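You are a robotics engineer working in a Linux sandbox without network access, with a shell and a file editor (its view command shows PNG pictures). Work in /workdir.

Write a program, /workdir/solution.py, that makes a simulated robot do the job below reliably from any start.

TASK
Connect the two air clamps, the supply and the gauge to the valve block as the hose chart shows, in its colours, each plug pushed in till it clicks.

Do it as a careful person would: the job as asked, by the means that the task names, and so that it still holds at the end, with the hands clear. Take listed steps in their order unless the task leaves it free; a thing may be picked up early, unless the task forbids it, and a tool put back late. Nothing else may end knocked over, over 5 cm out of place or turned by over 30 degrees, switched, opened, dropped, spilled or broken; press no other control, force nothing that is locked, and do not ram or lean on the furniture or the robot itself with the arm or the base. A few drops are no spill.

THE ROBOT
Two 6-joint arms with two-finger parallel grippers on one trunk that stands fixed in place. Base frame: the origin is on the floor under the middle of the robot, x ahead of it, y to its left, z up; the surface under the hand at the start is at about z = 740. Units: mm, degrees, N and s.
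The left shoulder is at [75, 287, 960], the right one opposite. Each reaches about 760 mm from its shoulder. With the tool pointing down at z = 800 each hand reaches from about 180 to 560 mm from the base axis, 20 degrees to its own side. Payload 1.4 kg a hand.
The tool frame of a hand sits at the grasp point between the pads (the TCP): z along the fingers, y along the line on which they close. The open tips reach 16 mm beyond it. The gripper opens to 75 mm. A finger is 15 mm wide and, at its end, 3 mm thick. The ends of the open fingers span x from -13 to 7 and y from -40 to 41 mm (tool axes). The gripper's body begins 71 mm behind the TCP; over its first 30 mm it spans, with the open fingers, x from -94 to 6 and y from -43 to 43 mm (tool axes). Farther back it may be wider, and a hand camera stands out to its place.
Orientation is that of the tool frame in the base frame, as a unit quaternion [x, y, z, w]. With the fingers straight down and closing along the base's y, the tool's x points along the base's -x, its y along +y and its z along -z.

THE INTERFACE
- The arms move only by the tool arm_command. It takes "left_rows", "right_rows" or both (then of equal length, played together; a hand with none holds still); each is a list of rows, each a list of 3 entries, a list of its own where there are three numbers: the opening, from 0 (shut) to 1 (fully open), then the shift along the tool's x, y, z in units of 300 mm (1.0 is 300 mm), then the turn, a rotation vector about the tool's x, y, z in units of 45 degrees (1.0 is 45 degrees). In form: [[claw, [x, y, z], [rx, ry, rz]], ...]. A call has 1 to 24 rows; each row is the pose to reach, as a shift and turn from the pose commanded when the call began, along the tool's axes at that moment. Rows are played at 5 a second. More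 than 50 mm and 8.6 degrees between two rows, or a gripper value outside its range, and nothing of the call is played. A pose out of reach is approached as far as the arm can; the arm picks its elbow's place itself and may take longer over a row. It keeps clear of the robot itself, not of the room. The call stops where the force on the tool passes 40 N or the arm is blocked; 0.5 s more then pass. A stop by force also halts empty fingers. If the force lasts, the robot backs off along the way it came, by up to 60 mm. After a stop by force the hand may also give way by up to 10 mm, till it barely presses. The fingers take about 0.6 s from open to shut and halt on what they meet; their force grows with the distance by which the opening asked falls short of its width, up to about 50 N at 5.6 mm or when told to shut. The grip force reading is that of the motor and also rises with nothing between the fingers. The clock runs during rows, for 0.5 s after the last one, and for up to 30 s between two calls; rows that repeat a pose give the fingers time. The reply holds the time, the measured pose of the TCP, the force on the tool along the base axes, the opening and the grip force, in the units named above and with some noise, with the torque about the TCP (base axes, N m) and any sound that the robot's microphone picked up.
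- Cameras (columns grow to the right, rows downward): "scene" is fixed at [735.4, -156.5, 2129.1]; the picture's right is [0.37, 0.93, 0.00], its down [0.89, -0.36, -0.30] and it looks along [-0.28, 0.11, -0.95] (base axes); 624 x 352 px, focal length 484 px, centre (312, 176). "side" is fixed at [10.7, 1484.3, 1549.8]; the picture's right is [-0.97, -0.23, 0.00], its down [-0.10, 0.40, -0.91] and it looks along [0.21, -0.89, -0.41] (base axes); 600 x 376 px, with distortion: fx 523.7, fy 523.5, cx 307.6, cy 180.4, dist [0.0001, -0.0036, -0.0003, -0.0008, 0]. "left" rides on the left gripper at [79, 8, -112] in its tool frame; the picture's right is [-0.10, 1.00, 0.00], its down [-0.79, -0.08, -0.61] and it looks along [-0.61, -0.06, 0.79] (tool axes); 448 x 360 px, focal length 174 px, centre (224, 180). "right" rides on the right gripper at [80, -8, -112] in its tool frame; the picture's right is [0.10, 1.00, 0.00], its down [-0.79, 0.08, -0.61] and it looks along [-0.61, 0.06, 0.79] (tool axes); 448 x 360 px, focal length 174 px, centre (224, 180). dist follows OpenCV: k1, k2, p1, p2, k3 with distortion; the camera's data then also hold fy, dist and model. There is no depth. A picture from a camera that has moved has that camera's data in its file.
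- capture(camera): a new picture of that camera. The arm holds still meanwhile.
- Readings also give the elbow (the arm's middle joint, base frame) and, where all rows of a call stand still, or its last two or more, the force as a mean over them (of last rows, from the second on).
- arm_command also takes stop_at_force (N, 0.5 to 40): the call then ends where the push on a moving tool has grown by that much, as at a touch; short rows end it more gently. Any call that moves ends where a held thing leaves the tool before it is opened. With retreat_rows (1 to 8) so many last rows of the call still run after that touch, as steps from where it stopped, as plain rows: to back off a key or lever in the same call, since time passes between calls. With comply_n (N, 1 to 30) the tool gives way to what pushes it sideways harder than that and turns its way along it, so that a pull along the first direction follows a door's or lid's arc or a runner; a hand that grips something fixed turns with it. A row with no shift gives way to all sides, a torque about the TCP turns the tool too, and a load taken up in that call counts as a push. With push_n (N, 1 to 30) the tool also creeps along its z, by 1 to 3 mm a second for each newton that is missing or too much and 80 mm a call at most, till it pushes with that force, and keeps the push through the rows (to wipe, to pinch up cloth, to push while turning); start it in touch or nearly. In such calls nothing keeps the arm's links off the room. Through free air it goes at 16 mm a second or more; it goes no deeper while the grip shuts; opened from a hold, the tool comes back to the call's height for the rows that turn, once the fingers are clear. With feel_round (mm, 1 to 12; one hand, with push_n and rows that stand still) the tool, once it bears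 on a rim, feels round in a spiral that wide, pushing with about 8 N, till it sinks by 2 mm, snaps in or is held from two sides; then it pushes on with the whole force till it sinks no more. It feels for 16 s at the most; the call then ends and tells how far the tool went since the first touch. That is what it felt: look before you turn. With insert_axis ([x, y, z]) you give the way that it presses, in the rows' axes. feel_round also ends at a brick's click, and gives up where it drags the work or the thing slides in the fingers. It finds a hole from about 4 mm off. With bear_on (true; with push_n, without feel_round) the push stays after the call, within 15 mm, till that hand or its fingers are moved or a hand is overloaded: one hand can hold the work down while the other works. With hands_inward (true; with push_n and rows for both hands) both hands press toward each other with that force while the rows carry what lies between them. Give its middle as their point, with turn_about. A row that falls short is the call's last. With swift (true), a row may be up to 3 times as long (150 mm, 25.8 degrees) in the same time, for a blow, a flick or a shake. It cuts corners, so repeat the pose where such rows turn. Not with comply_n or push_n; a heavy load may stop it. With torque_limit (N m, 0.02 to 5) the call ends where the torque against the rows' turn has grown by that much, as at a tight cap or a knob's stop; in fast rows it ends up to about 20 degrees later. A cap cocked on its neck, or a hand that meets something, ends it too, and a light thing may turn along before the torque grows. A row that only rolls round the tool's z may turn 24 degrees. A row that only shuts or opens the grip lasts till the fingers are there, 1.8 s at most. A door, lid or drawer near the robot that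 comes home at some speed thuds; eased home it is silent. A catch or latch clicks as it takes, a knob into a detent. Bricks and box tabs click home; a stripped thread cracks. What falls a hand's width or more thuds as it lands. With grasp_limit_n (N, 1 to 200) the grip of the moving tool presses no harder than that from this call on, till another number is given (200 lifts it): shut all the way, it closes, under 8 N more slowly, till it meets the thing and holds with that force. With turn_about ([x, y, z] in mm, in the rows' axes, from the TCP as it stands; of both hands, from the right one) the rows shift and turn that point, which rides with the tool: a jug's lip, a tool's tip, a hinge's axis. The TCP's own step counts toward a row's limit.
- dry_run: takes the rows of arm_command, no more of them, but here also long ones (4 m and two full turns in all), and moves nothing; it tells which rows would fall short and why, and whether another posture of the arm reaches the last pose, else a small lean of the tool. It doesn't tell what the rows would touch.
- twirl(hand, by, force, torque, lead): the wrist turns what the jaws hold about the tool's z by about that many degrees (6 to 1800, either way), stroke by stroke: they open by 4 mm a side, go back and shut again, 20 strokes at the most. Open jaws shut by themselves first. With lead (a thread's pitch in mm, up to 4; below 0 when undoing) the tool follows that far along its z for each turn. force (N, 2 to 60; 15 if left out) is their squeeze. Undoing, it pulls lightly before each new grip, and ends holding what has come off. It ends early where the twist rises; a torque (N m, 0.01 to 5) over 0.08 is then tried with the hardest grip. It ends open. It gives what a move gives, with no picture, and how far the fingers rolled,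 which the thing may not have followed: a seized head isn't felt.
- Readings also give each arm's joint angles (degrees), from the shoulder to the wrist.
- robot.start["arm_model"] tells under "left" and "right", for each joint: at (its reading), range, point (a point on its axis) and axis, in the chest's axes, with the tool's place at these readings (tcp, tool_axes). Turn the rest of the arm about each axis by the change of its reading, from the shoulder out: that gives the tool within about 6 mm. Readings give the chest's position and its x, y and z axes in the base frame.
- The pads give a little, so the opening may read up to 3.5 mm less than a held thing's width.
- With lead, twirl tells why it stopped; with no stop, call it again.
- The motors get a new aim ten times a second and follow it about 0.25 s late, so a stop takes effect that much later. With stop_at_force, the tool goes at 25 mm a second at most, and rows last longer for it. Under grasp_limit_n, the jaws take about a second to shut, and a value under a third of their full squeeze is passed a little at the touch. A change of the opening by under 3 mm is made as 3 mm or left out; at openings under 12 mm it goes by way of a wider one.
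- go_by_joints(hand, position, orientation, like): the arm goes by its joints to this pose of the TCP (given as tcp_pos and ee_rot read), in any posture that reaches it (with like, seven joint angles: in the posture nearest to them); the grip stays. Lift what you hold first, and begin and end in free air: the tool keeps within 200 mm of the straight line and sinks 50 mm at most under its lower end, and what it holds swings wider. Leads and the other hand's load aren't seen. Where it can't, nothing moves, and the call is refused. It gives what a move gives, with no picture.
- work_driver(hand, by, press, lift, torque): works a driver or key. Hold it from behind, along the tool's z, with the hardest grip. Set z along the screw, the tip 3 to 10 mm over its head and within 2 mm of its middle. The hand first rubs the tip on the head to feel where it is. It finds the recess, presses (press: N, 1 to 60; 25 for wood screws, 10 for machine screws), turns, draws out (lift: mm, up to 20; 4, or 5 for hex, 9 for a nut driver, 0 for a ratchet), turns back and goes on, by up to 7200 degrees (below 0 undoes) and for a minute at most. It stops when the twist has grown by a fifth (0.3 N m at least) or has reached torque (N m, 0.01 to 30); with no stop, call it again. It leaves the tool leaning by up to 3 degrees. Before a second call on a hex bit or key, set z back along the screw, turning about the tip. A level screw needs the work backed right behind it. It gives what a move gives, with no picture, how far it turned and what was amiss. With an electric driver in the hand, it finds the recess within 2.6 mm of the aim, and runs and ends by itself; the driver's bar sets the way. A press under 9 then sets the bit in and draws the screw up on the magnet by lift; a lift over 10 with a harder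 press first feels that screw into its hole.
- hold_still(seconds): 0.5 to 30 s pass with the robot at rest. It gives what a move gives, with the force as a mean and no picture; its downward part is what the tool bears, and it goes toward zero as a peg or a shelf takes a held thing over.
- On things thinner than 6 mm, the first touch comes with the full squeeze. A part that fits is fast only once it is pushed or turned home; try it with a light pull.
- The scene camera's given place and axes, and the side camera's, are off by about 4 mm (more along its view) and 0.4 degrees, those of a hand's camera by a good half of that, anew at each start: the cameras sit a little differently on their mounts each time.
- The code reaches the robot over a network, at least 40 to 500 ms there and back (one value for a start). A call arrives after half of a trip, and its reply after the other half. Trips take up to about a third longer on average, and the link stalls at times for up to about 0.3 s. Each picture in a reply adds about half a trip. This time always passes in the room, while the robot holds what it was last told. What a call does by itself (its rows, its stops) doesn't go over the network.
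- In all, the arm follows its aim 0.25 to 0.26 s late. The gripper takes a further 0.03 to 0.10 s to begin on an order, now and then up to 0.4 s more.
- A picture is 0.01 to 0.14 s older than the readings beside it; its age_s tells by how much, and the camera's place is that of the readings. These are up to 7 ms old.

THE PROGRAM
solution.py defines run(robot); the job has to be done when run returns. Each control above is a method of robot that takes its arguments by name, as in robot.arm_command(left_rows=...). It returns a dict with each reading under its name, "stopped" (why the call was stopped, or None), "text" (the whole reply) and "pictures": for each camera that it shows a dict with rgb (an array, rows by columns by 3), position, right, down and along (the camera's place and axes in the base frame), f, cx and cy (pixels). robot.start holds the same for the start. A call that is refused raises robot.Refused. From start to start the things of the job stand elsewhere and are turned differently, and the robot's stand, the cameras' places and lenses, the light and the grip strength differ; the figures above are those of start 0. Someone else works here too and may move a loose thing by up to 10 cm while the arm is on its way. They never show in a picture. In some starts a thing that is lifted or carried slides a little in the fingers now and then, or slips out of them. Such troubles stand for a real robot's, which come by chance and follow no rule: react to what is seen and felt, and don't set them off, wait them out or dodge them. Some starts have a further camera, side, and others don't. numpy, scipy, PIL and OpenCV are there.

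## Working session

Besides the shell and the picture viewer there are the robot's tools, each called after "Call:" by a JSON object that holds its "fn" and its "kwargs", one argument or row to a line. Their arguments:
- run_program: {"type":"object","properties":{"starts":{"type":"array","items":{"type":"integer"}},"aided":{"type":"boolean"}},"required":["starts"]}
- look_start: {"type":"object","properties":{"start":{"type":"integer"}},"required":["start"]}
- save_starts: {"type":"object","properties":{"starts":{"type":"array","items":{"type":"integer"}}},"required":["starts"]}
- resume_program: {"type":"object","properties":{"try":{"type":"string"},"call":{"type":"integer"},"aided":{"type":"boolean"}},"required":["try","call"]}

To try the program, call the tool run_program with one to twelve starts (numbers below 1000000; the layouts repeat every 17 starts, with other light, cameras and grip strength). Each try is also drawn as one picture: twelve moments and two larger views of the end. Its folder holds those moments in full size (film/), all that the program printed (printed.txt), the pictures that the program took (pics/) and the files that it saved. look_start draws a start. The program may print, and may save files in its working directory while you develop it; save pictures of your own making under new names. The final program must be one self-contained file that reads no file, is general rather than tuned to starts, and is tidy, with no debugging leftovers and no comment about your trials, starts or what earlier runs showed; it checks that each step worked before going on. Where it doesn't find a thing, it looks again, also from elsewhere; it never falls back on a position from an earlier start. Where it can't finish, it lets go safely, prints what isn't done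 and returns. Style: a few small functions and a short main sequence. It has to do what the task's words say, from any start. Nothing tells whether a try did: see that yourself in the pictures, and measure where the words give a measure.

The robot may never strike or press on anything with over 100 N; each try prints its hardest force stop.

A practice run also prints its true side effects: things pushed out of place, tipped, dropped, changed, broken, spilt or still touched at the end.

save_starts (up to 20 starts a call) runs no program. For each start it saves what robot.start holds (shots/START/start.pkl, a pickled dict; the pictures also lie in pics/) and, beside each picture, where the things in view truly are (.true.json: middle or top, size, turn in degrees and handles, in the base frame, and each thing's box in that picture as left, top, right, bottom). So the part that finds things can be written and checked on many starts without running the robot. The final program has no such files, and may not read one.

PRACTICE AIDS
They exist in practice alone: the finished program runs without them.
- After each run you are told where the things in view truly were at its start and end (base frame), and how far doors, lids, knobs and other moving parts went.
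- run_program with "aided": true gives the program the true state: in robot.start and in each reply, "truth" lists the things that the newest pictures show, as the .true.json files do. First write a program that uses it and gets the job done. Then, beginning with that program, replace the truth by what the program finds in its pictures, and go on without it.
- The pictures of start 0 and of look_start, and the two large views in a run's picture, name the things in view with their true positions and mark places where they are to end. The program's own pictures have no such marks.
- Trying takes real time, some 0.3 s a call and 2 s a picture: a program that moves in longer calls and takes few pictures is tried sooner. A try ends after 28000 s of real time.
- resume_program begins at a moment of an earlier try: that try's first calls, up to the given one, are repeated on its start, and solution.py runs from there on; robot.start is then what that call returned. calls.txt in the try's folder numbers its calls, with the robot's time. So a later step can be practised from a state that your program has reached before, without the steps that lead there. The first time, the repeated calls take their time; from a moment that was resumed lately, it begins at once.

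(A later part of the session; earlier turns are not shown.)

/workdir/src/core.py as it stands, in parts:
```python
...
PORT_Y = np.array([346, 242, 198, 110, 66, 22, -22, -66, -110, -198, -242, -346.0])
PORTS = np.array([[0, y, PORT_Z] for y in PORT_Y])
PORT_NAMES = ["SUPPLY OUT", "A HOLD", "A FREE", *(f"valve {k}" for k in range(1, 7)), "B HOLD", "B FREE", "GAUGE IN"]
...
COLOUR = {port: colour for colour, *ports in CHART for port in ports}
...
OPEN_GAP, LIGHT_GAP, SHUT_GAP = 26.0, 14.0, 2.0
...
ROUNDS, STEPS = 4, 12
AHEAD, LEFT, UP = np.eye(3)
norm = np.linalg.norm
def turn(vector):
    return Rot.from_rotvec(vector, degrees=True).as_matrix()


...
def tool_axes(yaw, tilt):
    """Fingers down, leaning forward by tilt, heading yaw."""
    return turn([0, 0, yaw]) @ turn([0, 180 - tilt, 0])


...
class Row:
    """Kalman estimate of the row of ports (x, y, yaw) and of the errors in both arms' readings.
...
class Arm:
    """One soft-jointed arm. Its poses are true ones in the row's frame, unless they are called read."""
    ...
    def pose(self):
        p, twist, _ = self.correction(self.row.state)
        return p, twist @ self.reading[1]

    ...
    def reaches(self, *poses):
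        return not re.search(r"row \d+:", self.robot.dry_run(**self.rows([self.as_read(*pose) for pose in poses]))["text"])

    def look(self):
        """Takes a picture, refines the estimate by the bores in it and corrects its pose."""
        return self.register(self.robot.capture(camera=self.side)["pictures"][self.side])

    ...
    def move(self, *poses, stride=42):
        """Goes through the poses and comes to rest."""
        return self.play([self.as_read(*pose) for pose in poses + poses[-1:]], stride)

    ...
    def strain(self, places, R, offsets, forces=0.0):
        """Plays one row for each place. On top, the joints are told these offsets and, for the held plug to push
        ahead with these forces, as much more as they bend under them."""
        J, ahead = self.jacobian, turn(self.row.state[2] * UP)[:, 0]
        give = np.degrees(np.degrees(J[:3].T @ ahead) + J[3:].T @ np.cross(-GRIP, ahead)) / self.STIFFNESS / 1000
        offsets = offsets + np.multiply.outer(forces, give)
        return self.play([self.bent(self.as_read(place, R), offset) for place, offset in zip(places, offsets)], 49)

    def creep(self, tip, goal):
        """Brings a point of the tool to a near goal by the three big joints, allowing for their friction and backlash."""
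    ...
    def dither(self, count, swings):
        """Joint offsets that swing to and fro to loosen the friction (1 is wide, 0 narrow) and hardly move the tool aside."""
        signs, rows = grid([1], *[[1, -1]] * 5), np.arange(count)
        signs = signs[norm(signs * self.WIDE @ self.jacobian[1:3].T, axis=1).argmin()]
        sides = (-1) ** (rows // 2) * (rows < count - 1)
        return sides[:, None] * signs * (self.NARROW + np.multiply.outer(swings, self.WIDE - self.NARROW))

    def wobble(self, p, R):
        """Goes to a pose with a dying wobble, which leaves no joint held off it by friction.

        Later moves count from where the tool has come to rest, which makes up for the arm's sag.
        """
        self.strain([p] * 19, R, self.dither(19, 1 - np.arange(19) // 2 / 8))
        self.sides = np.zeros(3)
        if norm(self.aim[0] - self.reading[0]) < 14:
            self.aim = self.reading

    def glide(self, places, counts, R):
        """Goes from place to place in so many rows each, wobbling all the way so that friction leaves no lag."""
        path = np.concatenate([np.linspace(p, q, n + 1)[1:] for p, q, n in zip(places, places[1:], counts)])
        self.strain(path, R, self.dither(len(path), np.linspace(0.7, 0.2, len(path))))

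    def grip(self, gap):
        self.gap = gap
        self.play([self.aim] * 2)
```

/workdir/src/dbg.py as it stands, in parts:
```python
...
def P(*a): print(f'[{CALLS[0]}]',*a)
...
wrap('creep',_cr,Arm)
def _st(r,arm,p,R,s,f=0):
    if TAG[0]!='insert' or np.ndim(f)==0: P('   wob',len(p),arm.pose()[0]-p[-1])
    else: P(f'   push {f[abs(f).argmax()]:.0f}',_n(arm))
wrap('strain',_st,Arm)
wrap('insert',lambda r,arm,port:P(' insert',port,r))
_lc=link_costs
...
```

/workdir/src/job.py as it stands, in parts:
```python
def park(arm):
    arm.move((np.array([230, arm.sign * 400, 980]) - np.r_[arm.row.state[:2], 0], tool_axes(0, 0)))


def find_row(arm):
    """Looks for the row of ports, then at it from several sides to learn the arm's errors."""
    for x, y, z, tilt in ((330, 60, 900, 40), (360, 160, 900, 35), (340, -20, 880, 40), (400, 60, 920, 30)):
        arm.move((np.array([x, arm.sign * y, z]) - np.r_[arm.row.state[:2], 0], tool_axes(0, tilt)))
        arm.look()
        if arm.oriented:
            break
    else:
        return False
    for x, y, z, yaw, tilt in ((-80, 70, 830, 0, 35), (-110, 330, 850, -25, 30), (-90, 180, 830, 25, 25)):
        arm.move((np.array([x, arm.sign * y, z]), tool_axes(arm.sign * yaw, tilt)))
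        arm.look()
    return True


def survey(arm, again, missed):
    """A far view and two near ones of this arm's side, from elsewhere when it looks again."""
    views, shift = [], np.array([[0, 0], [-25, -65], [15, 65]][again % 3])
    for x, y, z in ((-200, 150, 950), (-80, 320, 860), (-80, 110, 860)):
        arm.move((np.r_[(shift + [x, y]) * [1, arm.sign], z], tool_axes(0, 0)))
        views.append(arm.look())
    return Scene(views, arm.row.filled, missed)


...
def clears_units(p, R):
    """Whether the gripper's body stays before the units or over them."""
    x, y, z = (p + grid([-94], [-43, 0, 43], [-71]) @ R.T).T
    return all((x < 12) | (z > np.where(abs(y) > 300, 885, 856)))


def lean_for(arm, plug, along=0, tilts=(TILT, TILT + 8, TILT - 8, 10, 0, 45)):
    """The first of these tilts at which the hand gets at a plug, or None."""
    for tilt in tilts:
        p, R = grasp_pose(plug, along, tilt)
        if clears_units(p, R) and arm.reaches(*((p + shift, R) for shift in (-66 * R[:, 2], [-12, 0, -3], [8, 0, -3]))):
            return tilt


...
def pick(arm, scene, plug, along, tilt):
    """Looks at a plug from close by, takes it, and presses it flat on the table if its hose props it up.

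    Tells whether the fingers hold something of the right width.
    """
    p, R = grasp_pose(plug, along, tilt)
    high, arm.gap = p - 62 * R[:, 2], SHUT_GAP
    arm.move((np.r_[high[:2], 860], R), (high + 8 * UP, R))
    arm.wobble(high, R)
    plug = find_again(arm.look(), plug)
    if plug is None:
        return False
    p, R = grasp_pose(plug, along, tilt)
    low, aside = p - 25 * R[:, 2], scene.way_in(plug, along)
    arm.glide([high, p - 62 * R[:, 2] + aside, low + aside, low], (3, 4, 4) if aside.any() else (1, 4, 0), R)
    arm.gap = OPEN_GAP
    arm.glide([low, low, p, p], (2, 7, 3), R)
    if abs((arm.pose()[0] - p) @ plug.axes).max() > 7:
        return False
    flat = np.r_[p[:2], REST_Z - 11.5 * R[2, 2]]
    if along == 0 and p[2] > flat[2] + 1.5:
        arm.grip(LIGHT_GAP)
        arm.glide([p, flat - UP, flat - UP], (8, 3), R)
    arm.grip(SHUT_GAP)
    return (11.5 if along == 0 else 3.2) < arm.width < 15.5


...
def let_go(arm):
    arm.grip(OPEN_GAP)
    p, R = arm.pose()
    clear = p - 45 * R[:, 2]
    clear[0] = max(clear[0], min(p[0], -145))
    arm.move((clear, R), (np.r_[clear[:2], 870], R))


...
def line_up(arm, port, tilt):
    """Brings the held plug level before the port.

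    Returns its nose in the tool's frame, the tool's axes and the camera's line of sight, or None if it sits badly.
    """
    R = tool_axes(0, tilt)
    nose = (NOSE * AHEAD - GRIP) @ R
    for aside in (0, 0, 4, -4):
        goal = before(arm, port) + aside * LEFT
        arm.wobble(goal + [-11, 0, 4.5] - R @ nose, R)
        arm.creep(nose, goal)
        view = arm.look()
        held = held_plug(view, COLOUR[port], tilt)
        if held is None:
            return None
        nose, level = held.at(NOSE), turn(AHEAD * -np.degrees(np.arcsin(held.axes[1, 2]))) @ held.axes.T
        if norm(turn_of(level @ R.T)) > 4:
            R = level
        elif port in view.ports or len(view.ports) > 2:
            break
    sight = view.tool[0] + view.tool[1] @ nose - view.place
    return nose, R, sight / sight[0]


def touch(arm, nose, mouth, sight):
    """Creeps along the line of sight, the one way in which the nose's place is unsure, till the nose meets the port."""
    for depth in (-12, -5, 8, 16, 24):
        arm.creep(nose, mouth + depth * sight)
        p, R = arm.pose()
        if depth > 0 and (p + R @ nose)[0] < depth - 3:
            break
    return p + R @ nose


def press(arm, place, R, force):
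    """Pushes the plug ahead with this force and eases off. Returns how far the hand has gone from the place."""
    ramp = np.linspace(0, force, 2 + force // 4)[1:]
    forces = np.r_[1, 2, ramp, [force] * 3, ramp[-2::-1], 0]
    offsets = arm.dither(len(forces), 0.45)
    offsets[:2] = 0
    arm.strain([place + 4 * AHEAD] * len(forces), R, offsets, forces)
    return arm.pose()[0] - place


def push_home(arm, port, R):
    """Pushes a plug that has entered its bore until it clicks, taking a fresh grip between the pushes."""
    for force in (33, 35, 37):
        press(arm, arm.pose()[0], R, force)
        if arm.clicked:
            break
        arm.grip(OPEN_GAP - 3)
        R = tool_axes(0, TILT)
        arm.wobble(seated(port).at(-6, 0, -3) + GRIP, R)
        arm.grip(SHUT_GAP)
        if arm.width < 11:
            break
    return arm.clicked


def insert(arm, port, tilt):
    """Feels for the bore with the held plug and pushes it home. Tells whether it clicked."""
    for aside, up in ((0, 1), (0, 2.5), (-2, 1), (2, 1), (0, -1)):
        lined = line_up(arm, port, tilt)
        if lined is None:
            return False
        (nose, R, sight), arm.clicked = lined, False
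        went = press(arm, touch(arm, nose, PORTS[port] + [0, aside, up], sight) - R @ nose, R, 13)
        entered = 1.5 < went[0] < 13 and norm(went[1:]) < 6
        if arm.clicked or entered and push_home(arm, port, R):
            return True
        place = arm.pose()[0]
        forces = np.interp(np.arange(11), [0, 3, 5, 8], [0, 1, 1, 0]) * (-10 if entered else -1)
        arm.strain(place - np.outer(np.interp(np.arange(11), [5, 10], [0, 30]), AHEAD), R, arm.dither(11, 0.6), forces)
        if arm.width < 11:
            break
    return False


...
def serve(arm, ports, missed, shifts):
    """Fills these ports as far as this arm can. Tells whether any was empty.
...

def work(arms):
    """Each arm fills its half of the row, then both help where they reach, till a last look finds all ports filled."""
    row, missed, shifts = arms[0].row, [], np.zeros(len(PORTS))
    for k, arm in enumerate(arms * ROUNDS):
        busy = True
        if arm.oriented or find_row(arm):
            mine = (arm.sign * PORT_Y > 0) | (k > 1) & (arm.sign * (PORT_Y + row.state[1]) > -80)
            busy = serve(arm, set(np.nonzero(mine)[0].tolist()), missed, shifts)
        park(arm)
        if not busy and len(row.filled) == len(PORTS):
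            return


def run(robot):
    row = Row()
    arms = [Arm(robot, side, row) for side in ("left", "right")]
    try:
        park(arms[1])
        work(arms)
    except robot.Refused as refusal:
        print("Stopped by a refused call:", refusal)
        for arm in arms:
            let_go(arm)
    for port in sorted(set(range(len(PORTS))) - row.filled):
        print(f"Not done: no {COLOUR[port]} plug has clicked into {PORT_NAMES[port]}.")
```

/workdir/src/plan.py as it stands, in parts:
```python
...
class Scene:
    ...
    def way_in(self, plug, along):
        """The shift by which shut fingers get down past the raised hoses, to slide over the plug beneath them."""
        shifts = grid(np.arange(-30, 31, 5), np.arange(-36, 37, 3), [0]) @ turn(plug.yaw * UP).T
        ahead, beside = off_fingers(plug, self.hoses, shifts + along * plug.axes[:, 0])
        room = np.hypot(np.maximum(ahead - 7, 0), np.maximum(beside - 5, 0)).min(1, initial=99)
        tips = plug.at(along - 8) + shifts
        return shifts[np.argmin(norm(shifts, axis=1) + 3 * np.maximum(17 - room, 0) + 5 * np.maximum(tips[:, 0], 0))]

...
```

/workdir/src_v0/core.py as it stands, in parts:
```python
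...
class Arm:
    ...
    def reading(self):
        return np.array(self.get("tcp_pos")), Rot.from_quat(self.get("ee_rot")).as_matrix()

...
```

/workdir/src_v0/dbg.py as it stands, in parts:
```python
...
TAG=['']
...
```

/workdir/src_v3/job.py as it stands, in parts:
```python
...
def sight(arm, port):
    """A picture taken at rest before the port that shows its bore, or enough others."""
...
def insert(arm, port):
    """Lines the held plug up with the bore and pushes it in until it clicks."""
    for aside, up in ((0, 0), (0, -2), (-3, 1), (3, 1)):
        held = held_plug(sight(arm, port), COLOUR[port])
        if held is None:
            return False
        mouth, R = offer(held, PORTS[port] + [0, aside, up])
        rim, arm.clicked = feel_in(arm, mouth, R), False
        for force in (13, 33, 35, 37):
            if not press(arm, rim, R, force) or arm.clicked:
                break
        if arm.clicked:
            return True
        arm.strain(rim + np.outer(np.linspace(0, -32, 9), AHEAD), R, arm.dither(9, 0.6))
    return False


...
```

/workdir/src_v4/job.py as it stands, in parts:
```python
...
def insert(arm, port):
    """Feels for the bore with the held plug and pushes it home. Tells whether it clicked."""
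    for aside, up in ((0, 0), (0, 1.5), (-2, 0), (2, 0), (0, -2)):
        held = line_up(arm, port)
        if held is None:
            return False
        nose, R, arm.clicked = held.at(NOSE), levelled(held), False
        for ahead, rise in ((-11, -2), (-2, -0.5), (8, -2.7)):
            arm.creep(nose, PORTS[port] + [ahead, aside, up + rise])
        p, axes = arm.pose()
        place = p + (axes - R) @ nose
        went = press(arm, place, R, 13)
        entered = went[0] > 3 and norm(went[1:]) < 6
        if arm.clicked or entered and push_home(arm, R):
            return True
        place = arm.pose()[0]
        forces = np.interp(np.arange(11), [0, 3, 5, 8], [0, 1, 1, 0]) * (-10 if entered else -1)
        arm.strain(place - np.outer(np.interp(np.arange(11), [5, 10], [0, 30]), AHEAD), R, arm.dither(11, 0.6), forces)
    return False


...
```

```bash
cd /workdir; python3 - <<'E'
s=open('src/core.py').read()
a=s.index("    def wobble(self");b=s.index("    def grip(self")
s=s[:a]+'''    def glide(self, places, counts, R, swings=(0.8, 0.3)):
        """Goes from place to place in so many rows each with a dying wobble, so that friction holds no joint back.

        Later moves count from where the tool has come to rest, which makes up for the arm's sag.
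        """
        path = np.concatenate([np.linspace(p, q, n + 1)[1:] for p, q, n in zip(places, places[1:], counts)])
        self.strain(path, R, self.dither(len(path), np.interp(np.arange(len(path)) // 2, [0, (len(path) - 3) / 2], swings)))
        self.sides = np.zeros(3)
        if norm(self.aim[0] - self.reading[0]) < 14:
            self.aim = self.reading

    def wobble(self, p, R):
        self.glide([p, p], [19], R, (1, 0))

'''+s[b:]
open('src/core.py','w').write(s)
s=open('src/job.py').read()
s=s.replace("for shift in (-66 * R[:, 2], [-12, 0, -3], [8, 0, -3])","for shift in ([-20, 0, 56], [-12, 0, -3], [8, 0, -3])")
s=s.replace('''    high, arm.gap = p - 62 * R[:, 2], SHUT_GAP
    arm.move((np.r_[high[:2], 860], R), (high + 8 * UP, R))
    arm.wobble(high, R)
''','''    above, arm.gap = turn(plug.yaw * UP) @ [-13, 0, 54], SHUT_GAP
    arm.move((np.r_[(p + above)[:2], 860], R), (p + above + 8 * UP, R))
    arm.wobble(p + above, R)
''')
s=s.replace("arm.glide([high, p - 62 * R[:, 2] + aside, low + aside, low], (3, 4, 4) if aside.any() else (1, 4, 0), R)","arm.glide([p + above, p + above + aside, low + aside, low], (3, 4, 6) if aside.any() else (0, 5, 2), R, (0.8, 0.6))")
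s=s.replace("arm.glide([low, low, p, p], (2, 7, 3), R)","arm.glide([low, low, p, p], (2, 8, 3), R)")
s=s.replace("arm.glide([p, flat - UP, flat - UP], (8, 3), R)","arm.glide([p, flat, flat], (8, 3), R)")
s=s.replace('''    for depth in (-12, -5, 8, 16, 24):
        arm.creep(nose, mouth + depth * sight)
        p, R = arm.pose()
        if depth > 0 and (p + R @ nose)[0] < depth - 3:
            break
    return p + R @ nose''','''    for depth in (-12, -5, 9, 16, 23):
        arm.creep(nose, mouth + depth * sight)
        p, R = arm.pose()
        x, y, z = p + R @ nose
        if depth > 0 and x < depth - 2:
            break
    return np.array([x, y, max(z, mouth[2] + x * sight[2] - 1)])''')
open('src/job.py','w').write(s)
s=open('src/plan.py').read()
s=s.replace("np.maximum(ahead - 7, 0)","np.maximum(ahead - 9, 0)")
open('src/plan.py','w').write(s)
s=open('src/dbg.py').read()
s=s.replace("lambda r,arm,port:P(' insert'","lambda r,arm,port,t:P(' insert'")
s=s.replace("def _st(r,arm,p,R,s,f=0):\n    if TAG[0]!='insert' or np.ndim(f)==0: P('   wob',len(p),arm.pose()[0]-p[-1])","def _st(r,arm,p,R,s,f=0):\n    if TAG[0]!='insert' or np.ndim(f)==0: P('   wob',len(p),arm.pose()[0]-p[-1],'F',np.array(arm.reply[arm.side+'_wrist_force']))")
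open('src/dbg.py','w').write(s)
E
./mk.sh core plug plan job dbg; python3 -c "import solution"
```

```text
(no output)
```

Call:
{"fn": "run_program", "kwargs": {
  "starts": [2],
  "aided": true
}}

```text
start 2: the program ran to its end; ended at 1011 s after 607 calls; force stops 0; side effects: none; picture: runs/047_start2/film.png
truly, at the start (base frame, mm): yellow clamp hose middle [321.0, 307.0, 746.0]; yellow hose plug middle [386.0, 410.0, 747.0], turned -55.0 degrees; yellow hose plug middle [439.0, 336.0, 747.0], turned -52.0 degrees; blue clamp hose middle [260.0, 247.0, 744.0]; blue hose plug middle [381.0, 251.0, 748.0], turned -112.0 degrees; blue hose plug middle [349.0, 160.0, 747.0], turned -112.0 degrees; red clamp hose middle [257.0, -43.0, 746.0]; red hose plug middle [360.0, 15.0, 747.0], turned -83.0 degrees; red hose plug middle [376.0, -66.0, 748.0], turned -80.0 degrees; red clamp hose middle [337.0, -81.0, 744.0]; red hose plug middle [449.0, -30.0, 747.0], turned -89.0 degrees; red hose plug middle [451.0, -126.0, 747.0], turned -89.0 degrees; blue clamp hose middle [275.0, -258.0, 744.0]; blue hose plug middle [348.0, -159.0, 747.0], turned -60.0 degrees; blue hose plug middle [397.0, -242.0, 747.0], turned -60.0 degrees; white clamp hose middle [317.0, -392.0, 744.0]
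truly, at the end (base frame, mm): yellow clamp hose middle [383.0, 218.0, 775.0]; yellow hose plug middle [474.0, 344.0, 785.0], turned -88.0 degrees; yellow hose plug middle [474.0, 111.0, 785.0], turned -93.0 degrees; blue clamp hose middle [383.0, 126.0, 766.0]; blue hose plug middle [474.0, 241.0, 785.0], turned -88.0 degrees; blue hose plug middle [474.0, 22.0, 785.0], turned -92.0 degrees; red clamp hose middle [370.0, 108.0, 766.0]; red hose plug middle [474.0, 197.0, 785.0], turned -88.0 degrees; red hose plug middle [474.0, 66.0, 785.0], turned -90.0 degrees; red clamp hose middle [352.0, -62.0, 757.0]; red hose plug middle [474.0, -22.0, 785.0], turned -92.0 degrees; red hose plug middle [453.0, -129.0, 748.0], turned -96.0 degrees; blue clamp hose middle [339.0, -112.0, 757.0]; blue hose plug middle [474.0, -66.0, 785.0], turned -91.0 degrees; blue hose plug middle [403.0, -237.0, 748.0], turned -127.0 degrees; white clamp hose middle [317.0, -392.0, 744.0]
["left hand out of reach, approached as far as the arm can: row 1 (row 1: the arm can't take that pose from this posture; short by 1"]
[533] SURVEY left pic 102 [0, 1, 2, 3, 4, 5, 6] t874
        red [ -37 -130] y-7 d2 s0.81 -> 10 e0.10 c-2.90
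[539] CONNECT blue [-142 -163] y13 d15 s0.92 -> 7 tilt 22
[541]    wob 19 [ -2.1   7.0 -11.7] F [ 2.9 -5.2  0.3]
[542]    again blue [-143 -160] y25 d13 s0.83 [-0.3  2.7 -0.3] pic 105
[543]    ! ["left hand out of reach, approached as far as the arm can: row 4 (row 4: the arm can't take that pose from this posture; short by 1"]
[543]    wob 7 [-6.4  3.4 21.9] F [-0.5  1.3  0.7]
[544]    wob 13 [ 6.1 -5.4 -0.7] F [-1.7  2.4  1.5]
[544]   pick (0, 22.0) False [-147.9 -171.0  760.5] [-3.5  6.8 25.6] w26.2 t892
[546]    ! ["left hand out of reach, approached as far as the arm can: row 1 (row 1: the arm can't take that pose from this posture; short by 3"]
[552] SURVEY left pic 106 [0, 1, 2, 3, 4, 5, 6] t904
        red [ -34 -131] y-6 d1 s0.91 -> 10 e0.05 c-2.95
        blue [-151 -142] y29 d13 s0.91 -> 7 e0.29 c1.38
[558] CONNECT blue [-151 -142] y29 d13 s0.91 -> 7 tilt 22
[560]    wob 19 [ -5.2  11.8 -12.4] F [-2.1  3.4 -1.4]
[561]    again blue [-151 -138] y39 d6 s0.87 [ 1.9  3.4 -0.2] pic 109
[562]    wob 7 [-6.4 10.4 -5.7] F [-1.9  3.9 -0.8]
[563]    wob 13 [ 1.0 -3.5  1.4] F [ 4.3 -7.3  2.6]
[564]   pick (0, 22.0) True [-158.8 -149.8  762.8] [-4.0  7.4 38.8] w13.4 t924
[565]   carry [-77.0 -63.0 792.3] 792 err [ -3.1   1.3 -11.0] w 13.4
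[566]    wob 19 [ 1.1 -0.0  1.4] F [-0.1 -0.9 -0.2]
[568]   held [18.4 -4.6 -7.7] [ 0.1 -8.3 -1.3] w 13.4 ports [7, 9, 10] pic 110
[571]    touch [ 4.8  0.4 -2.4] [-2.3  6.0  3.3] prev [-1.7 -0.2 -4.8] [ 2.1 -0.6  5.3]
[572]    push 13 [11.4 -1.6 -0.5] [-0.5  7.1  0.3]
[573]    ! ['heard: snap', 'row 14 (left hand): the arm was blocked']
[573]    push 33 [ 20.7   1.0   2.1] [-0.5  6.4  1.2]
[573]  insert 7 True
      links red ['P6', -130, -63] [  8.3  40.0  40.0]
[581] SURVEY left pic 111 [0, 1, 2, 3, 4, 5, 6, 7] t961
        red [-200  -63] y102 d-25 s0.27 -> None e0.30 
        red [ -34 -131] y-5 d-0 s0.93 -> 10 e0.24 c-2.76
[597] SURVEY left pic 118 [0, 1, 2, 3, 4, 5, 6, 7] t990
        red [ -35 -131] y-5 d0 s0.94 -> 10 e0.24 c-2.76
Not done: no white plug has clicked into valve 6.
Not done: no blue plug has clicked into B HOLD.
Not done: no red plug has clicked into B FREE.
Not done: no white plug has clicked into GAUGE IN.
FILLED [0, 1, 2, 3, 4, 5, 6, 7] cpu 75 wall 15:37:00
```

```bash
cd /workdir; python3 sm.py 047 | cut -c1-260; grep -v "^      links" runs/047*/printed.txt | awk '/insert 0 True|insert 3 True|insert 4 True/{n++} n>=3' | head -40 | cut -c1-170
```

```text
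[15] L p4 t24 C blue [-139 161] y-21 d1 s0.89 -> 5 tilt 30 pick+ h t(8.5,0.4,-1.7) t(9.8,-1.0,-3.9) 13N:15.1 *33N:24.6 OK
[41] L p9 t82 C blue [-85 259] y48 d4 s0.90 -> 1 tilt 30 pick+ h h t(1.7,0.1,-5.4) 13N:3.2 33N:11.1 *35N:20.2 OK
[73] L p15 t156 C red [-128 14] y6 d2 s0.90 -> 2 tilt 30 pick+ h t(5.6,-0.5,-1.3) 13N:12.1 33N:19.0 *35N:16.5 OK
[102] L p20 t223 C red [-121 -52] y-51 d3 s0.71 -> 4 tilt 30 pick+ h t(8.3,-1.6,-2.2) t(9.3,-0.7,-2.8) 13N:15.2 *33N:22.9 OK
[128] L p25 t282 C yellow [-63 332] y70 d3 s0.86 -> 3 tilt 30 pick+ h t(1.6,-0.5,-6.3) 13N:0.9 -1N:-28.2 h t(2.6,0.5,-1.1) 13N:9.0 33N:16.1 *35N:22.5 OK
[165] L p31 t372 C yellow [-157 318] y71 d3 s0.81 -> 0 tilt 30 pick+ h t(6.9,0.1,-2.2) 13N:13.3 33N:19.0 *35N:21.7 OK
[194] L p36 t439 
[210] L p43 t470 C blue [-142 -159] y14 d14 s0.81 -> 7 tilt 30 OOR OOR pickFAIL OOR 
[225] L p47 t497 S blue [-140 -163] y25 d6 s0.93 ((7, 9),) OOR OOR OOR OOR pick-20FAIL OOR 
[252] L p51 t525 C red [-38 -31] y0 d-1 s0.91 -> 6 tilt 30 pick+ h t(7.2,-1.0,-1.4) t(8.2,-1.2,-2.1) 13N:13.6 *33N:22.1 OK
[278] L p56 t582 
[296] L p59 t598 C blue [-140 -163] y25 d7 s0.82 -> 7 tilt 30 OOR OOR OOR OOR pickFAIL OOR 
[311] L p63 t620 S blue [-140 -164] y20 d9 s0.91 ((7, 9),) OOR OOR OOR OOR pick-42FAIL OOR 
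[339] L p67 t648 C blue [-139 -164] y30 d1 s0.91 -> 7 tilt 22 OOR OOR OOR OOR pickFAIL OOR 
[358] L p71 t672 S blue [-138 -162] y28 d3 s0.84 ((7, 9),) OOR OOR OOR OOR pick-20FAIL OOR 
[385] L p75 t699 C blue [-141 -164] y19 d11 s0.88 -> 7 tilt 22 OOR OOR OOR pickFAIL OOR 
[404] L p79 t727 S blue [-141 -162] y23 d8 s0.90 ((7, 9),) OOR OOR OOR OOR pick-42FAIL OOR 
[432] L p83 t755 S blue [-140 -163] y25 d6 s0.95 ((7, 9),) OOR OOR OOR OOR pick-20FAIL OOR 
[453] L p87 t779 C blue [-142 -163] y19 d11 s0.89 -> 7 tilt 22 OOR OOR OOR pickFAIL OOR 
[482] L p95 t826 
[500] L p98 t842 S blue [-140 -163] y26 d6 s0.96 ((7, 9),) OOR OOR OOR pick-20FAIL OOR 
[533] L p102 t874 C blue [-142 -163] y13 d15 s0.92 -> 7 tilt 22 OOR pickFAIL OOR 
[552] L p106 t904 C blue [-151 -142] y29 d13 s0.91 -> 7 tilt 22 pick+ h t(4.8,0.4,-2.4) 13N:11.4 *33N:20.7 OK
[581] L p111 t961 
[597] L p118 t990 
Not done: no white plug has clicked into valve 6.
Not done: no blue plug has clicked into B HOLD.
Not done: no red plug has clicked into B FREE.
Not done: no white plug has clicked into GAUGE IN.
FILLED [0, 1, 2, 3, 4, 5, 6, 7] cpu 75 wall 15:37:00
[186]  insert 0 True
[194] SURVEY left pic 36 [0, 1, 2, 3, 4, 5] t439
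        red [-38 -30] y-1 d-0 s0.81 -> 6 e0.00 c2.17
        red [ -36 -128] y3 d-1 s0.92 -> 10 e0.24 c1.39
[210] SURVEY left pic 43 [0, 1, 2, 3, 4, 5] t470
        red [-38 -30] y-0 d-1 s0.82 -> 6 e0.00 c2.17
        red [ -35 -128] y2 d-0 s0.92 -> 10 e0.24 c1.39
        blue [-142 -159] y14 d14 s0.81 -> 7 e0.36 c1.41
[212] CONNECT blue [-142 -159] y14 d14 s0.81 -> 7 tilt 30
[214]    wob 19 [ 2.9  3.8 -3.1] F [-0.8 -1.5 -0.4]
[215]    again blue [-139 -160] y29 d4 s0.91 [ 2.4 -1.1 -0.4] pic 46
[216]    ! ["left hand out of reach, approached as far as the arm can: row 2 (row 2: the arm can't take that pose from this posture; short by 6"]
[216]    wob 7 [-1.6 -2.5 45.1] F [-0.4  3.3  0.0]
[217]    ! ["left hand out of reach, approached as far as the arm can: row 1 (row 1: the arm can't take that pose from this posture; short by 2"]
[217]    wob 13 [-17.1   0.1  60.7] F [-0.7  4.4  0.8]
[217]   pick (0, 30.0) False [-168.1 -166.4  819.2] [-0.8  0.6 25.1] w26.5 t485
[219]    ! ["left hand out of reach, approached as far as the arm can: row 1 (row 1: the arm can't take that pose from this posture; short by 3"]
[225] SURVEY left pic 47 [0, 1, 2, 3, 4, 5] t497
        red [-38 -29] y-1 d1 s0.78 -> 6 e0.00 c2.03
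        red [ -36 -127] y1 d1 s0.89 -> 10 e0.10 c1.33
[234] SHIFT blue [-140 -163] y25 d6 s0.93 ((7, 9),)
[240]    ! ['left hand out of reach, approached as far as the arm can: row 6 (row 6: joint 4 at its end (1 is at the shoulder); short by 20.0 m']
[241]    ! ['left hand out of reach, approached as far as the arm can: row 1 (row 1: joint 4 at its end (1 is at the shoulder); short by 32.0 m']
[241]    wob 19 [  7.6   8.1  36.5] F [-2.6  3.2 -1.1]
[242]    again blue [-140 -160] y30 d3 s0.93 [ 1.1  2.8 -0.7] pic 50
[243]    ! ['left hand out of reach, approached as far as the arm can: row 1 (row 1: joint 4 at its end (1 is at the shoulder); short by 18.0 m']
[243]    wob 7 [-9.5  9.1 45.1] F [-0.9  4.2 -1.4]
[244]    ! ['left hand out of reach, approached as far as the arm can: row 3 (row 3: joint 4 at its end (1 is at the shoulder); short by 30.0 m']
[244]    wob 13 [-18.9  10.7  31.8] F [-0.9  3.2  0.0]
[244]   pick (-20, 10) False [-184.9 -164.1  790.6] [-3.2 20.6 31.0] w26.0 t512
[246]    ! ["left hand out of reach, approached as far as the arm can: row 1 (row 1: the arm can't take that pose from this posture; short by 1"]
[252] SURVEY left pic 51 [0, 1, 2, 3, 4, 5] t525
        red [-38 -31] y0 d-1 s0.91 -> 6 e0.12 c2.49
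        red [ -36 -129] y5 d-3 s0.88 -> 10 e0.21 c1.79
[254] CONNECT red [-38 -31] y0 d-1 s0.91 -> 6 tilt 30
[256]    wob 19 [-6.8  4.2  2.9] F [-1.5  2.4 -1.4]
[257]    again red [-38 -28] y-1 d1 s0.93 [ 0.3  2.1  0.6] pic 54
[258]    wob 7 [-0.3  0.5  5.0] F [-0.7  1.5  1.1]
[259]    wob 13 [ 0.6 -2.0 -1.0] F [-0.9  1.3  1.3]
[260]   pick (0, 30.0) True [-50.5 -30.2 756.6] [-0.4 -0.4 -1.3] w13.3 t544
```

View /workdir/runs/047_start2/film.png

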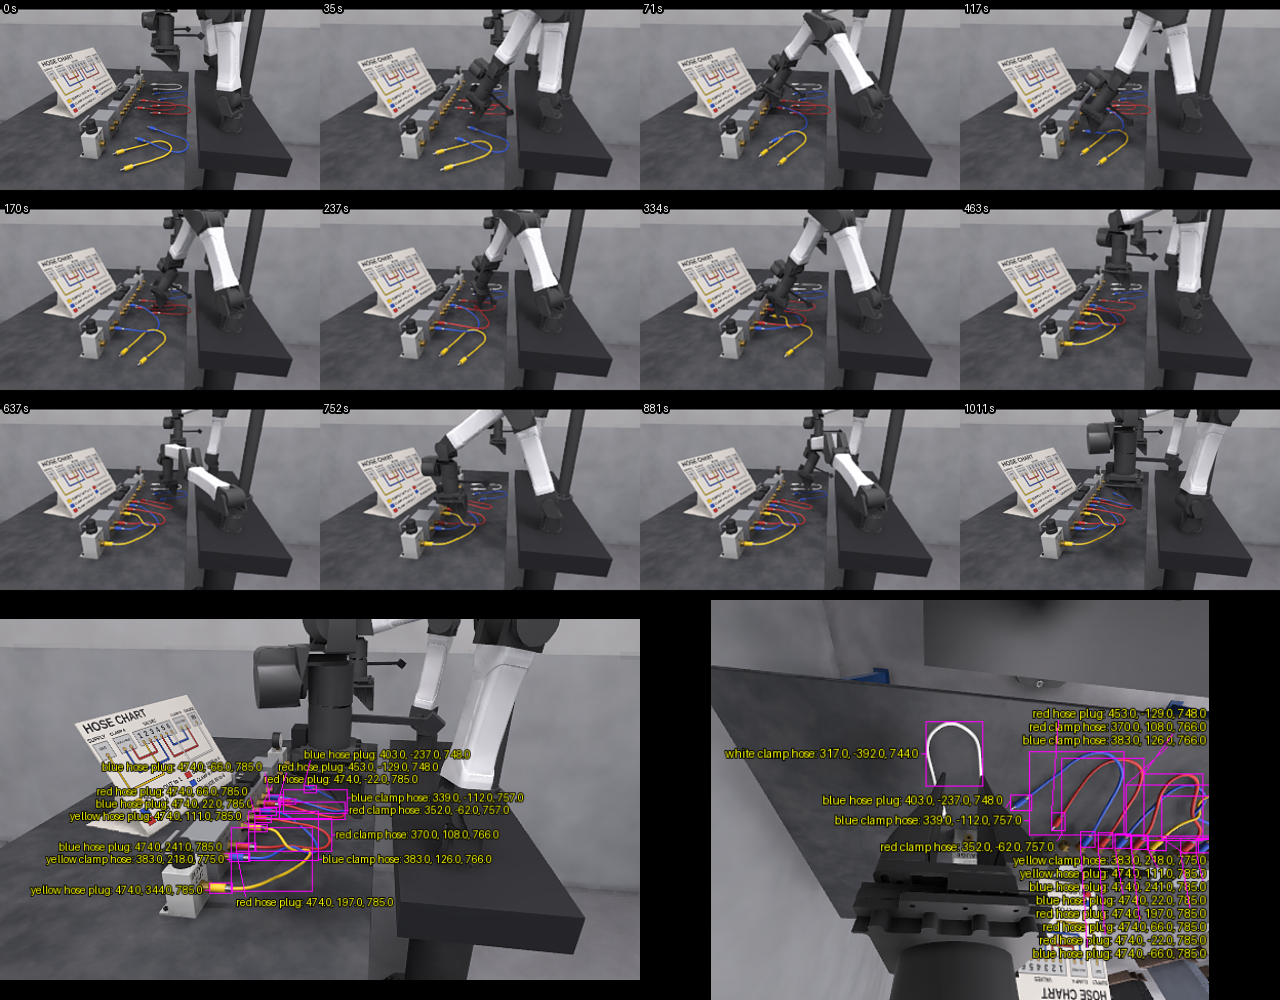

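```bash
cd /workdir; grep -v "^      links\|^        [a-z]\|SURVEY\|blocked'\]$" runs/047*/printed.txt | sed -n 2,95p | cut -c1-150
```

```text
[17] CONNECT blue [-139  161] y-21 d1 s0.89 -> 5 tilt 30
[19]    wob 19 [-0.6  0.1 -0.8] F [ 0.4  0.5 -0.8]
[20]    again blue [-139  160] y-21 d0 s0.96 [ 1.1 -0.8 -1.1] pic 7
[21]    wob 7 [-2.8  2.1  2.0] F [-3.0  0.0  1.5]
[22]    wob 13 [-3.5  1.5 -0.4] F [-6.5  4.6 11.5]
[23]   pick (0, 30.0) True [-153.1  165.1  757.0] [ -0.2   0.1 -21.2] w13.4 t43
[24]   carry [-77.0  25.0 792.3] 792 err [ 6.3 -0.8  4.9] w 13.4
[25]    wob 19 [ 4.2 -0.7  0.2] F [-0.6 -0.4  0.1]
[27]   held [21.9 -4.3 -8.3] [ 0.0  3.0 -2.1] w 13.4 ports [1, 2, 3, 4, 5, 7, 8, 9, 10] pic 8
[30]    touch [ 8.5  0.4 -1.7] [-1.3 -1.6  2.1] prev [-3.8  3.7 -6.0] [ 1.7 -1.6  3.4]
[31]    touch [ 9.8 -1.0 -3.9] [-0.8 -0.9  1.9] prev [ 1.7 -1.6  3.4] [-0.5  1.0  0.7]
[32]    push 13 [15.1 -1.3 -2.6] [-0.2 -0.5  0.5]
[33]    push 33 [ 24.6   0.5   1.4] [-0.6 -1.6  0.9]
[33]  insert 5 True
[43] CONNECT blue [-85 259] y48 d4 s0.90 -> 1 tilt 30
[45]    wob 19 [ 0.4  3.0  1.8] F [ 0.5 -0.7  1.5]
[46]    again blue [-85 259] y47 d6 s0.96 [ 0.8  0.4  0.4] pic 12
[47]    wob 7 [-0.7  0.9 -0.3] F [ 0.3  0.0 -0.8]
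[48]    wob 13 [-0.2 -2.3  3.6] F [-3.3 -0.7  4.5]
[49]   pick (0, 30.0) True [-94.6 247.9 761.9] [-0.3 -0.2 47.1] w13.4 t101
[50]   carry [-77.0 245.0 792.3] 792 err [ -5.2  -0.1 -10.5] w 13.4
[51]    wob 19 [-0.7  0.5 -4.8] F [-0.8  0.6 -0.3]
[53]   held [ 16.5  -4.0 -11.6] [-0.0  5.3  0.1] w 13.4 ports [0, 1, 3, 4] pic 13
[54]    wob 19 [ 1.6  1.2 -1.0] F [ 0.2 -1.0 -1.2]
[56]   held [ 15.5  -4.1 -11.8] [ 0.0  4.3  0.9] w 13.4 ports [0, 1, 3, 4] pic 14
[59]    touch [ 1.7  0.1 -5.4] [-0.2 -6.1  0.5] prev [-0.9  0.2 -3.0] [ 0.7 -1.1  1.0]
[60]    push 13 [ 3.2 -0.6 -2.8] [ 0.0 -5.2 -0.3]
[61]    push 33 [ 11.1   0.4   9.0] [-0.1 -7.6 -0.1]
[63]    wob 19 [ 1.6  0.0 -4.3] F [ 0.8  0.0  0.1]
[65]    push 35 [20.2  0.7 -5.9] [-0.0 -2.3  0.9]
[65]  insert 1 True
[75] CONNECT red [-128   14] y6 d2 s0.90 -> 2 tilt 30
[77]    wob 19 [ 3.5  2.7 -1.1] F [ 0.0  1.0 -0.2]
[78]    again red [-126   15] y6 d2 s0.93 [ 1.4  1.0  0.5] pic 18
[79]    wob 7 [-0.1 -1.3  6.6] F [-0.6  1.1  1.3]
[80]    wob 13 [-1.3 -1.5  0.3] F [-1.4  0.5  2.2]
[81]   pick (0, 30.0) True [-140.6   12.1  757.9] [ 0.1  0.0  6.2] w13.4 t175
[82]   carry [-77.0 201.0 792.3] 834 err [-1.7 -7.5 -0.9] w 13.4
[83]    wob 19 [-0.4  0.8 -6.7] F [-0.4 -1.0 -0.6]
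[85]   held [16.3 -4.4 -9.3] [ 0.0  0.1 -0.5] w 13.4 ports [0, 2, 3, 4, 6, 7] pic 19
[88]    touch [ 5.6 -0.5 -1.3] [-1.4 -2.4  2.0] prev [-1.1  0.2  0.5] [ 0.5 -0.2 -0.7]
[89]    push 13 [12.1 -1.0  0.2] [-0.2 -0.6 -0.1]
[90]    push 33 [19.0 -0.7  4.2] [-0.3 -1.7  0.1]
[92]    wob 19 [ 2.0  1.6  2.0] F [ 0.4 -0.1 -0.7]
[94]    push 35 [16.5 -0.8  2.4] [ 0.0 -0.9  0.5]
[94]  insert 2 True
[104] CONNECT red [-121  -52] y-51 d3 s0.71 -> 4 tilt 30
[106]    wob 19 [ 5.6  1.5 -1.5] F [ 0.3 -0.8 -1.5]
[107]    again red [-120  -52] y-52 d3 s0.93 [ 1.0  0.5  0.2] pic 23
[108]    wob 7 [-1.9  3.9  3.7] F [-1.0  1.6  0.7]
[109]    wob 13 [ 1.1 -3.9  1.1] F [-2.0  2.1  0.3]
[110]   pick (0, 30.0) True [-127.4  -45.0  758.5] [ -0.3  -0.7 -52.2] w13.4 t243
[111]   carry [-77.0  69.0 792.3] 834 err [-3.6 -5.5  5.4] w 13.4
[112]    wob 19 [ 0.2 -0.1 -6.8] F [ 1.3  0.0 -1.2]
[114]   held [ 11.0  -4.7 -10.3] [-0.0  2.3 -1.5] w 13.4 ports [3, 4, 6, 7, 8, 9] pic 24
[117]    touch [ 8.3 -1.6 -2.2] [-2.1 -2.7  3.3] prev [-0.4 -0.6 -0.9] [-1.3  0.2 -0.0]
[118]    touch [ 9.3 -0.7 -2.8] [-1.5 -2.1  3.3] prev [-1.3  0.2 -0.0] [-0.7 -1.0  0.5]
[119]    push 13 [15.2 -1.7 -1.5] [-0.7 -0.6  0.6]
[120]    push 33 [22.9 -0.7  0.2] [-0.8 -1.2  1.2]
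[120]  insert 4 True
[130] CONNECT yellow [-63 332] y70 d3 s0.86 -> 3 tilt 30
[132]    wob 19 [-1.7  2.8  4.9] F [-0.9 -0.5 -0.2]
[133]    again yellow [-64 333] y70 d4 s0.93 [ 0.5  1.2  0.6] pic 28
[134]    wob 7 [-0.3  0.8 -1.8] F [ 2.1  0.0 -0.5]
[135]    wob 13 [-3.4  0.3  2.2] F [-1.3 -0.1 -0.2]
[136]   pick (0, 30.0) True [-72.2 320.0 759.4] [-0.2  0.0 70.1] w13.3 t302
[137]   carry [-77.0 113.0 792.3] 834 err [  8.5  15.3   1.7] w 13.3
[138]    wob 19 [ 1.9  9.9 -1.0] F [ 0.0  1.3  0.4]
[140]   held [ 15.8  -3.9 -10.7] [-0.0 -1.3 -0.5] w 13.3 ports [0, 3, 6, 7, 8] pic 29
[143]    touch [ 1.6 -0.5 -6.3] [ 2.0 -0.8  1.3] prev [-0.7  0.5 -2.4] [-0.3 -0.6  0.2]
[144]    push 13 [ 0.9 -1.5 -8.7] [-0.0  1.1  0.4]
[145]    push -1 [-28.2  -2.7 -11.1] [ 0.0  1.1 -1.0]
[146]    wob 19 [ 2.5 -0.3  0.4] F [-0.1  1.8 -0.4]
[148]   held [ 16.5  -3.9 -10.6] [-0.0 -0.6 -2.1] w 13.3 ports [3, 6, 7, 8] pic 30
[151]    touch [ 2.6  0.5 -1.1] [-0.5 -0.7  2.4] prev [-4.8  3.3 -5.8] [-1.9  0.2  0.4]
[152]    push 13 [ 9.0 -2.1  2.0] [-0.5 -1.0  0.7]
[153]    push 33 [ 16.1   2.6   6.3] [-0.5 -1.3  1.8]
[155]    wob 19 [ 2.2  3.5 -0.9] F [-0.4  0.1 -0.4]
[157]    push 35 [ 22.5   2.7   1.5] [ 0.0 -2.3  0.7]
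[157]  insert 3 True
[167] CONNECT yellow [-157  318] y71 d3 s0.81 -> 0 tilt 30
[169]    wob 19 [ 0.1  0.9  2.0] F [ 0.3 -1.4  0.2]
[170]    again yellow [-157  320] y70 d4 s0.89 [ 1.9  0.4 -1.6] pic 34
[171]    wob 7 [-2.0  0.7 -1.0] F [ 0.4  0.4  0.4]
[172]    wob 13 [ 1.0 -0.7  0.2] F [-2.0  0.0  0.2]
[173]   pick (0, 30.0) True [-159.8  305.5  758.3] [-0.8 -0.4 70.4] w13.3 t392
[174]   carry [-77.0 349.0 792.3] 792 err [ 2.4 -8.2 -3.8] w 13.3
[175]    wob 19 [-2.6 -5.3 -3.7] F [-1.0  0.3 -1.1]
[177]   held [17.5 -4.4 -9.6] [ 0.0  0.7  1.1] w 13.3 ports [0] pic 35
[180]    touch [ 6.9  0.1 -2.2] [-1.3 -1.3 -0.5] prev [-0.4 -0.3  1.1] [-2.4 -1.4 -2.1]
[181]    push 13 [13.3  1.5 -0.4] [ 0.5 -0.8 -0.4]
[182]    push 33 [19.0 -1.7  5.5] [ 0.5 -2.3 -1.1]
[184]    wob 19 [ 2.8 -2.0  0.1] F [-1.7 -0.7 -0.6]
[186]    push 35 [21.7 -1.6  1.1] [ 0.5 -1.8  0.4]
```

```bash
cd /workdir; python3 - <<'E'
s=open('src/core.py').read()
a=s.index("    def glide(self");b=s.index("    def grip(self")
s=s[:a]+'''    def glide(self, places, counts, R, swings=(0.8, 0.3)):
        """Goes from place to place in so many rows each with a dying wobble, so that friction holds no joint back."""
        path = np.concatenate([np.linspace(p, q, n + 1)[1:] for p, q, n in zip(places, places[1:], counts)])
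        self.strain(path, R, self.dither(len(path), np.interp(np.arange(len(path)) // 2, [0, (len(path) - 3) / 2], swings)))

    def wobble(self, p, R):
        """Settles at a pose. Later moves count from where the tool has come to rest, which makes up for the arm's sag."""
        self.glide([p, p], [19], R, (1, 0))
        self.sides = np.zeros(3)
        if norm(self.aim[0] - self.reading[0]) < 14:
            self.aim = self.reading

'''+s[b:]
open('src/core.py','w').write(s)
s=open('src/job.py').read()
s=s.replace('''        if clears_units(p, R) and arm.reaches(*((p + shift, R) for shift in ([-20, 0, 56], [-12, 0, -3], [8, 0, -3]))):''','''        margins = [-20, 0, 56], [-12, 0, -3], [8, -12 * arm.sign, -6]
        if clears_units(p, R) and arm.reaches(*((p + margin, R) for margin in margins)):''')
a=s.index("    low, aside = p - 25");b=s.index("    if abs((arm.pose()[0] - p) @ plug.axes)")
s=s[:a]+'''    high, low, aside = p + above, p + 0.42 * above, scene.way_in(plug, along)
    if aside.any():
        arm.glide([high, high + aside, low + aside, low], (3, 4, 6), R, (0.8, 0.6))
        high = low
    arm.gap = OPEN_GAP
    arm.glide([high, high, low, p, p], (1, 4, 7, 3), R)
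'''+s[b:]
a=s.index("def touch(");b=s.index("def press(")
s=s[:a]+'''def touch(arm, nose, mouth):
    """Creeps ahead till the nose meets the port, and returns its place.

    A nose that is late is farther back on the camera's line of sight than it seemed, hence higher, so the way sinks.
    """
    for depth, rise in ((-13, -3), (-4, -0.3), (9, -1), (16, -3.5), (23, -6)):
        arm.creep(nose, mouth + [depth, 0, rise])
        p, R = arm.pose()
        x, y, z = p + R @ nose
        if depth > 0 and x < depth - 2:
            break
    return np.array([x, y, max(z, mouth[2] - 0.42 * x)])


'''+s[b:]
s=s.replace('''    sight = view.tool[0] + view.tool[1] @ nose - view.place
    return nose, R, sight / sight[0]''','''    return nose, R''')
s=s.replace('''    """Brings the held plug level before the port.

    Returns its nose in the tool's frame, the tool's axes and the camera's line of sight, or None if it sits badly.
    """''','''    """Brings the held plug level before the port. Returns its nose in the tool's frame and the tool's axes, or None."""''')
s=s.replace("((0, 1), (0, 2.5), (-2, 1), (2, 1), (0, -1))","((0, 0), (0, 1.5), (-2, 0), (2, 0), (0, -2))")
s=s.replace("(nose, R, sight), arm.clicked","(nose, R), arm.clicked").replace("[0, aside, up], sight)","[0, aside, up])")
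s=s.replace("for force in (33, 35, 37):","for force in (35, 35, 37):")
a=s.index("def work(");
s=s[:a]+'''def work(arms):
    """Each arm fills its half of the row, then both help where they reach, till a last look finds all ports filled."""
    row, missed, shifts = arms[0].row, [], np.zeros(len(PORTS))
    for k, arm in enumerate(arms * ROUNDS):
        mine = (arm.sign * PORT_Y > 0) | (k > 1) & (arm.sign * (PORT_Y + row.state[1]) > -80)
        busy = serve(arm, set(np.nonzero(mine)[0].tolist()), missed, shifts)
        park(arm)
        if not busy and len(row.filled) == len(PORTS):
            return


def run(robot):
    row = Row()
    arms = [Arm(robot, side, row) for side in ("left", "right")]
    try:
        park(arms[0])
        if all([find_row(arm) for arm in arms[::-1]]):
            work(arms)
    except robot.Refused as refusal:
        print("Stopped by a refused call:", refusal)
        for arm in arms:
            let_go(arm)
    for port in sorted(set(range(len(PORTS))) - row.filled):
        print(f"Not done: no {COLOUR[port]} plug has clicked into {PORT_NAMES[port]}.")
'''
a=s.index("def find_row(");b=s.index("def survey(")
s=s[:a]+'''def find_row(arm):
    """Looks for the row of ports, then at it from several sides to learn the arm's errors. Tells whether it found it."""
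    lookouts = ((330, 60, 900, 40), (360, 160, 900, 35), (340, -20, 880, 40), (400, 60, 920, 30), (320, 110, 930, 35),
                (380, 20, 880, 35), (390, 120, 880, 35))
    for x, y, z, tilt in lookouts:
        arm.move((np.array([x, arm.sign * y, z]) - np.r_[arm.row.state[:2], 0], tool_axes(0, tilt)))
        arm.look()
        if arm.oriented:
            for x, y, z, yaw, tilt in ((-80, 70, 830, 0, 35), (-90, 180, 830, 25, 25), (-110, 330, 850, -25, 30)):
                arm.move((np.array([x, arm.sign * y, z]), tool_axes(arm.sign * yaw, tilt)))
                arm.look()
            break
    park(arm)
    return arm.oriented


'''+s[b:]
open('src/job.py','w').write(s)
E
./mk.sh core plug plan job dbg; python3 -c "import solution"
```

```text
(no output)
```

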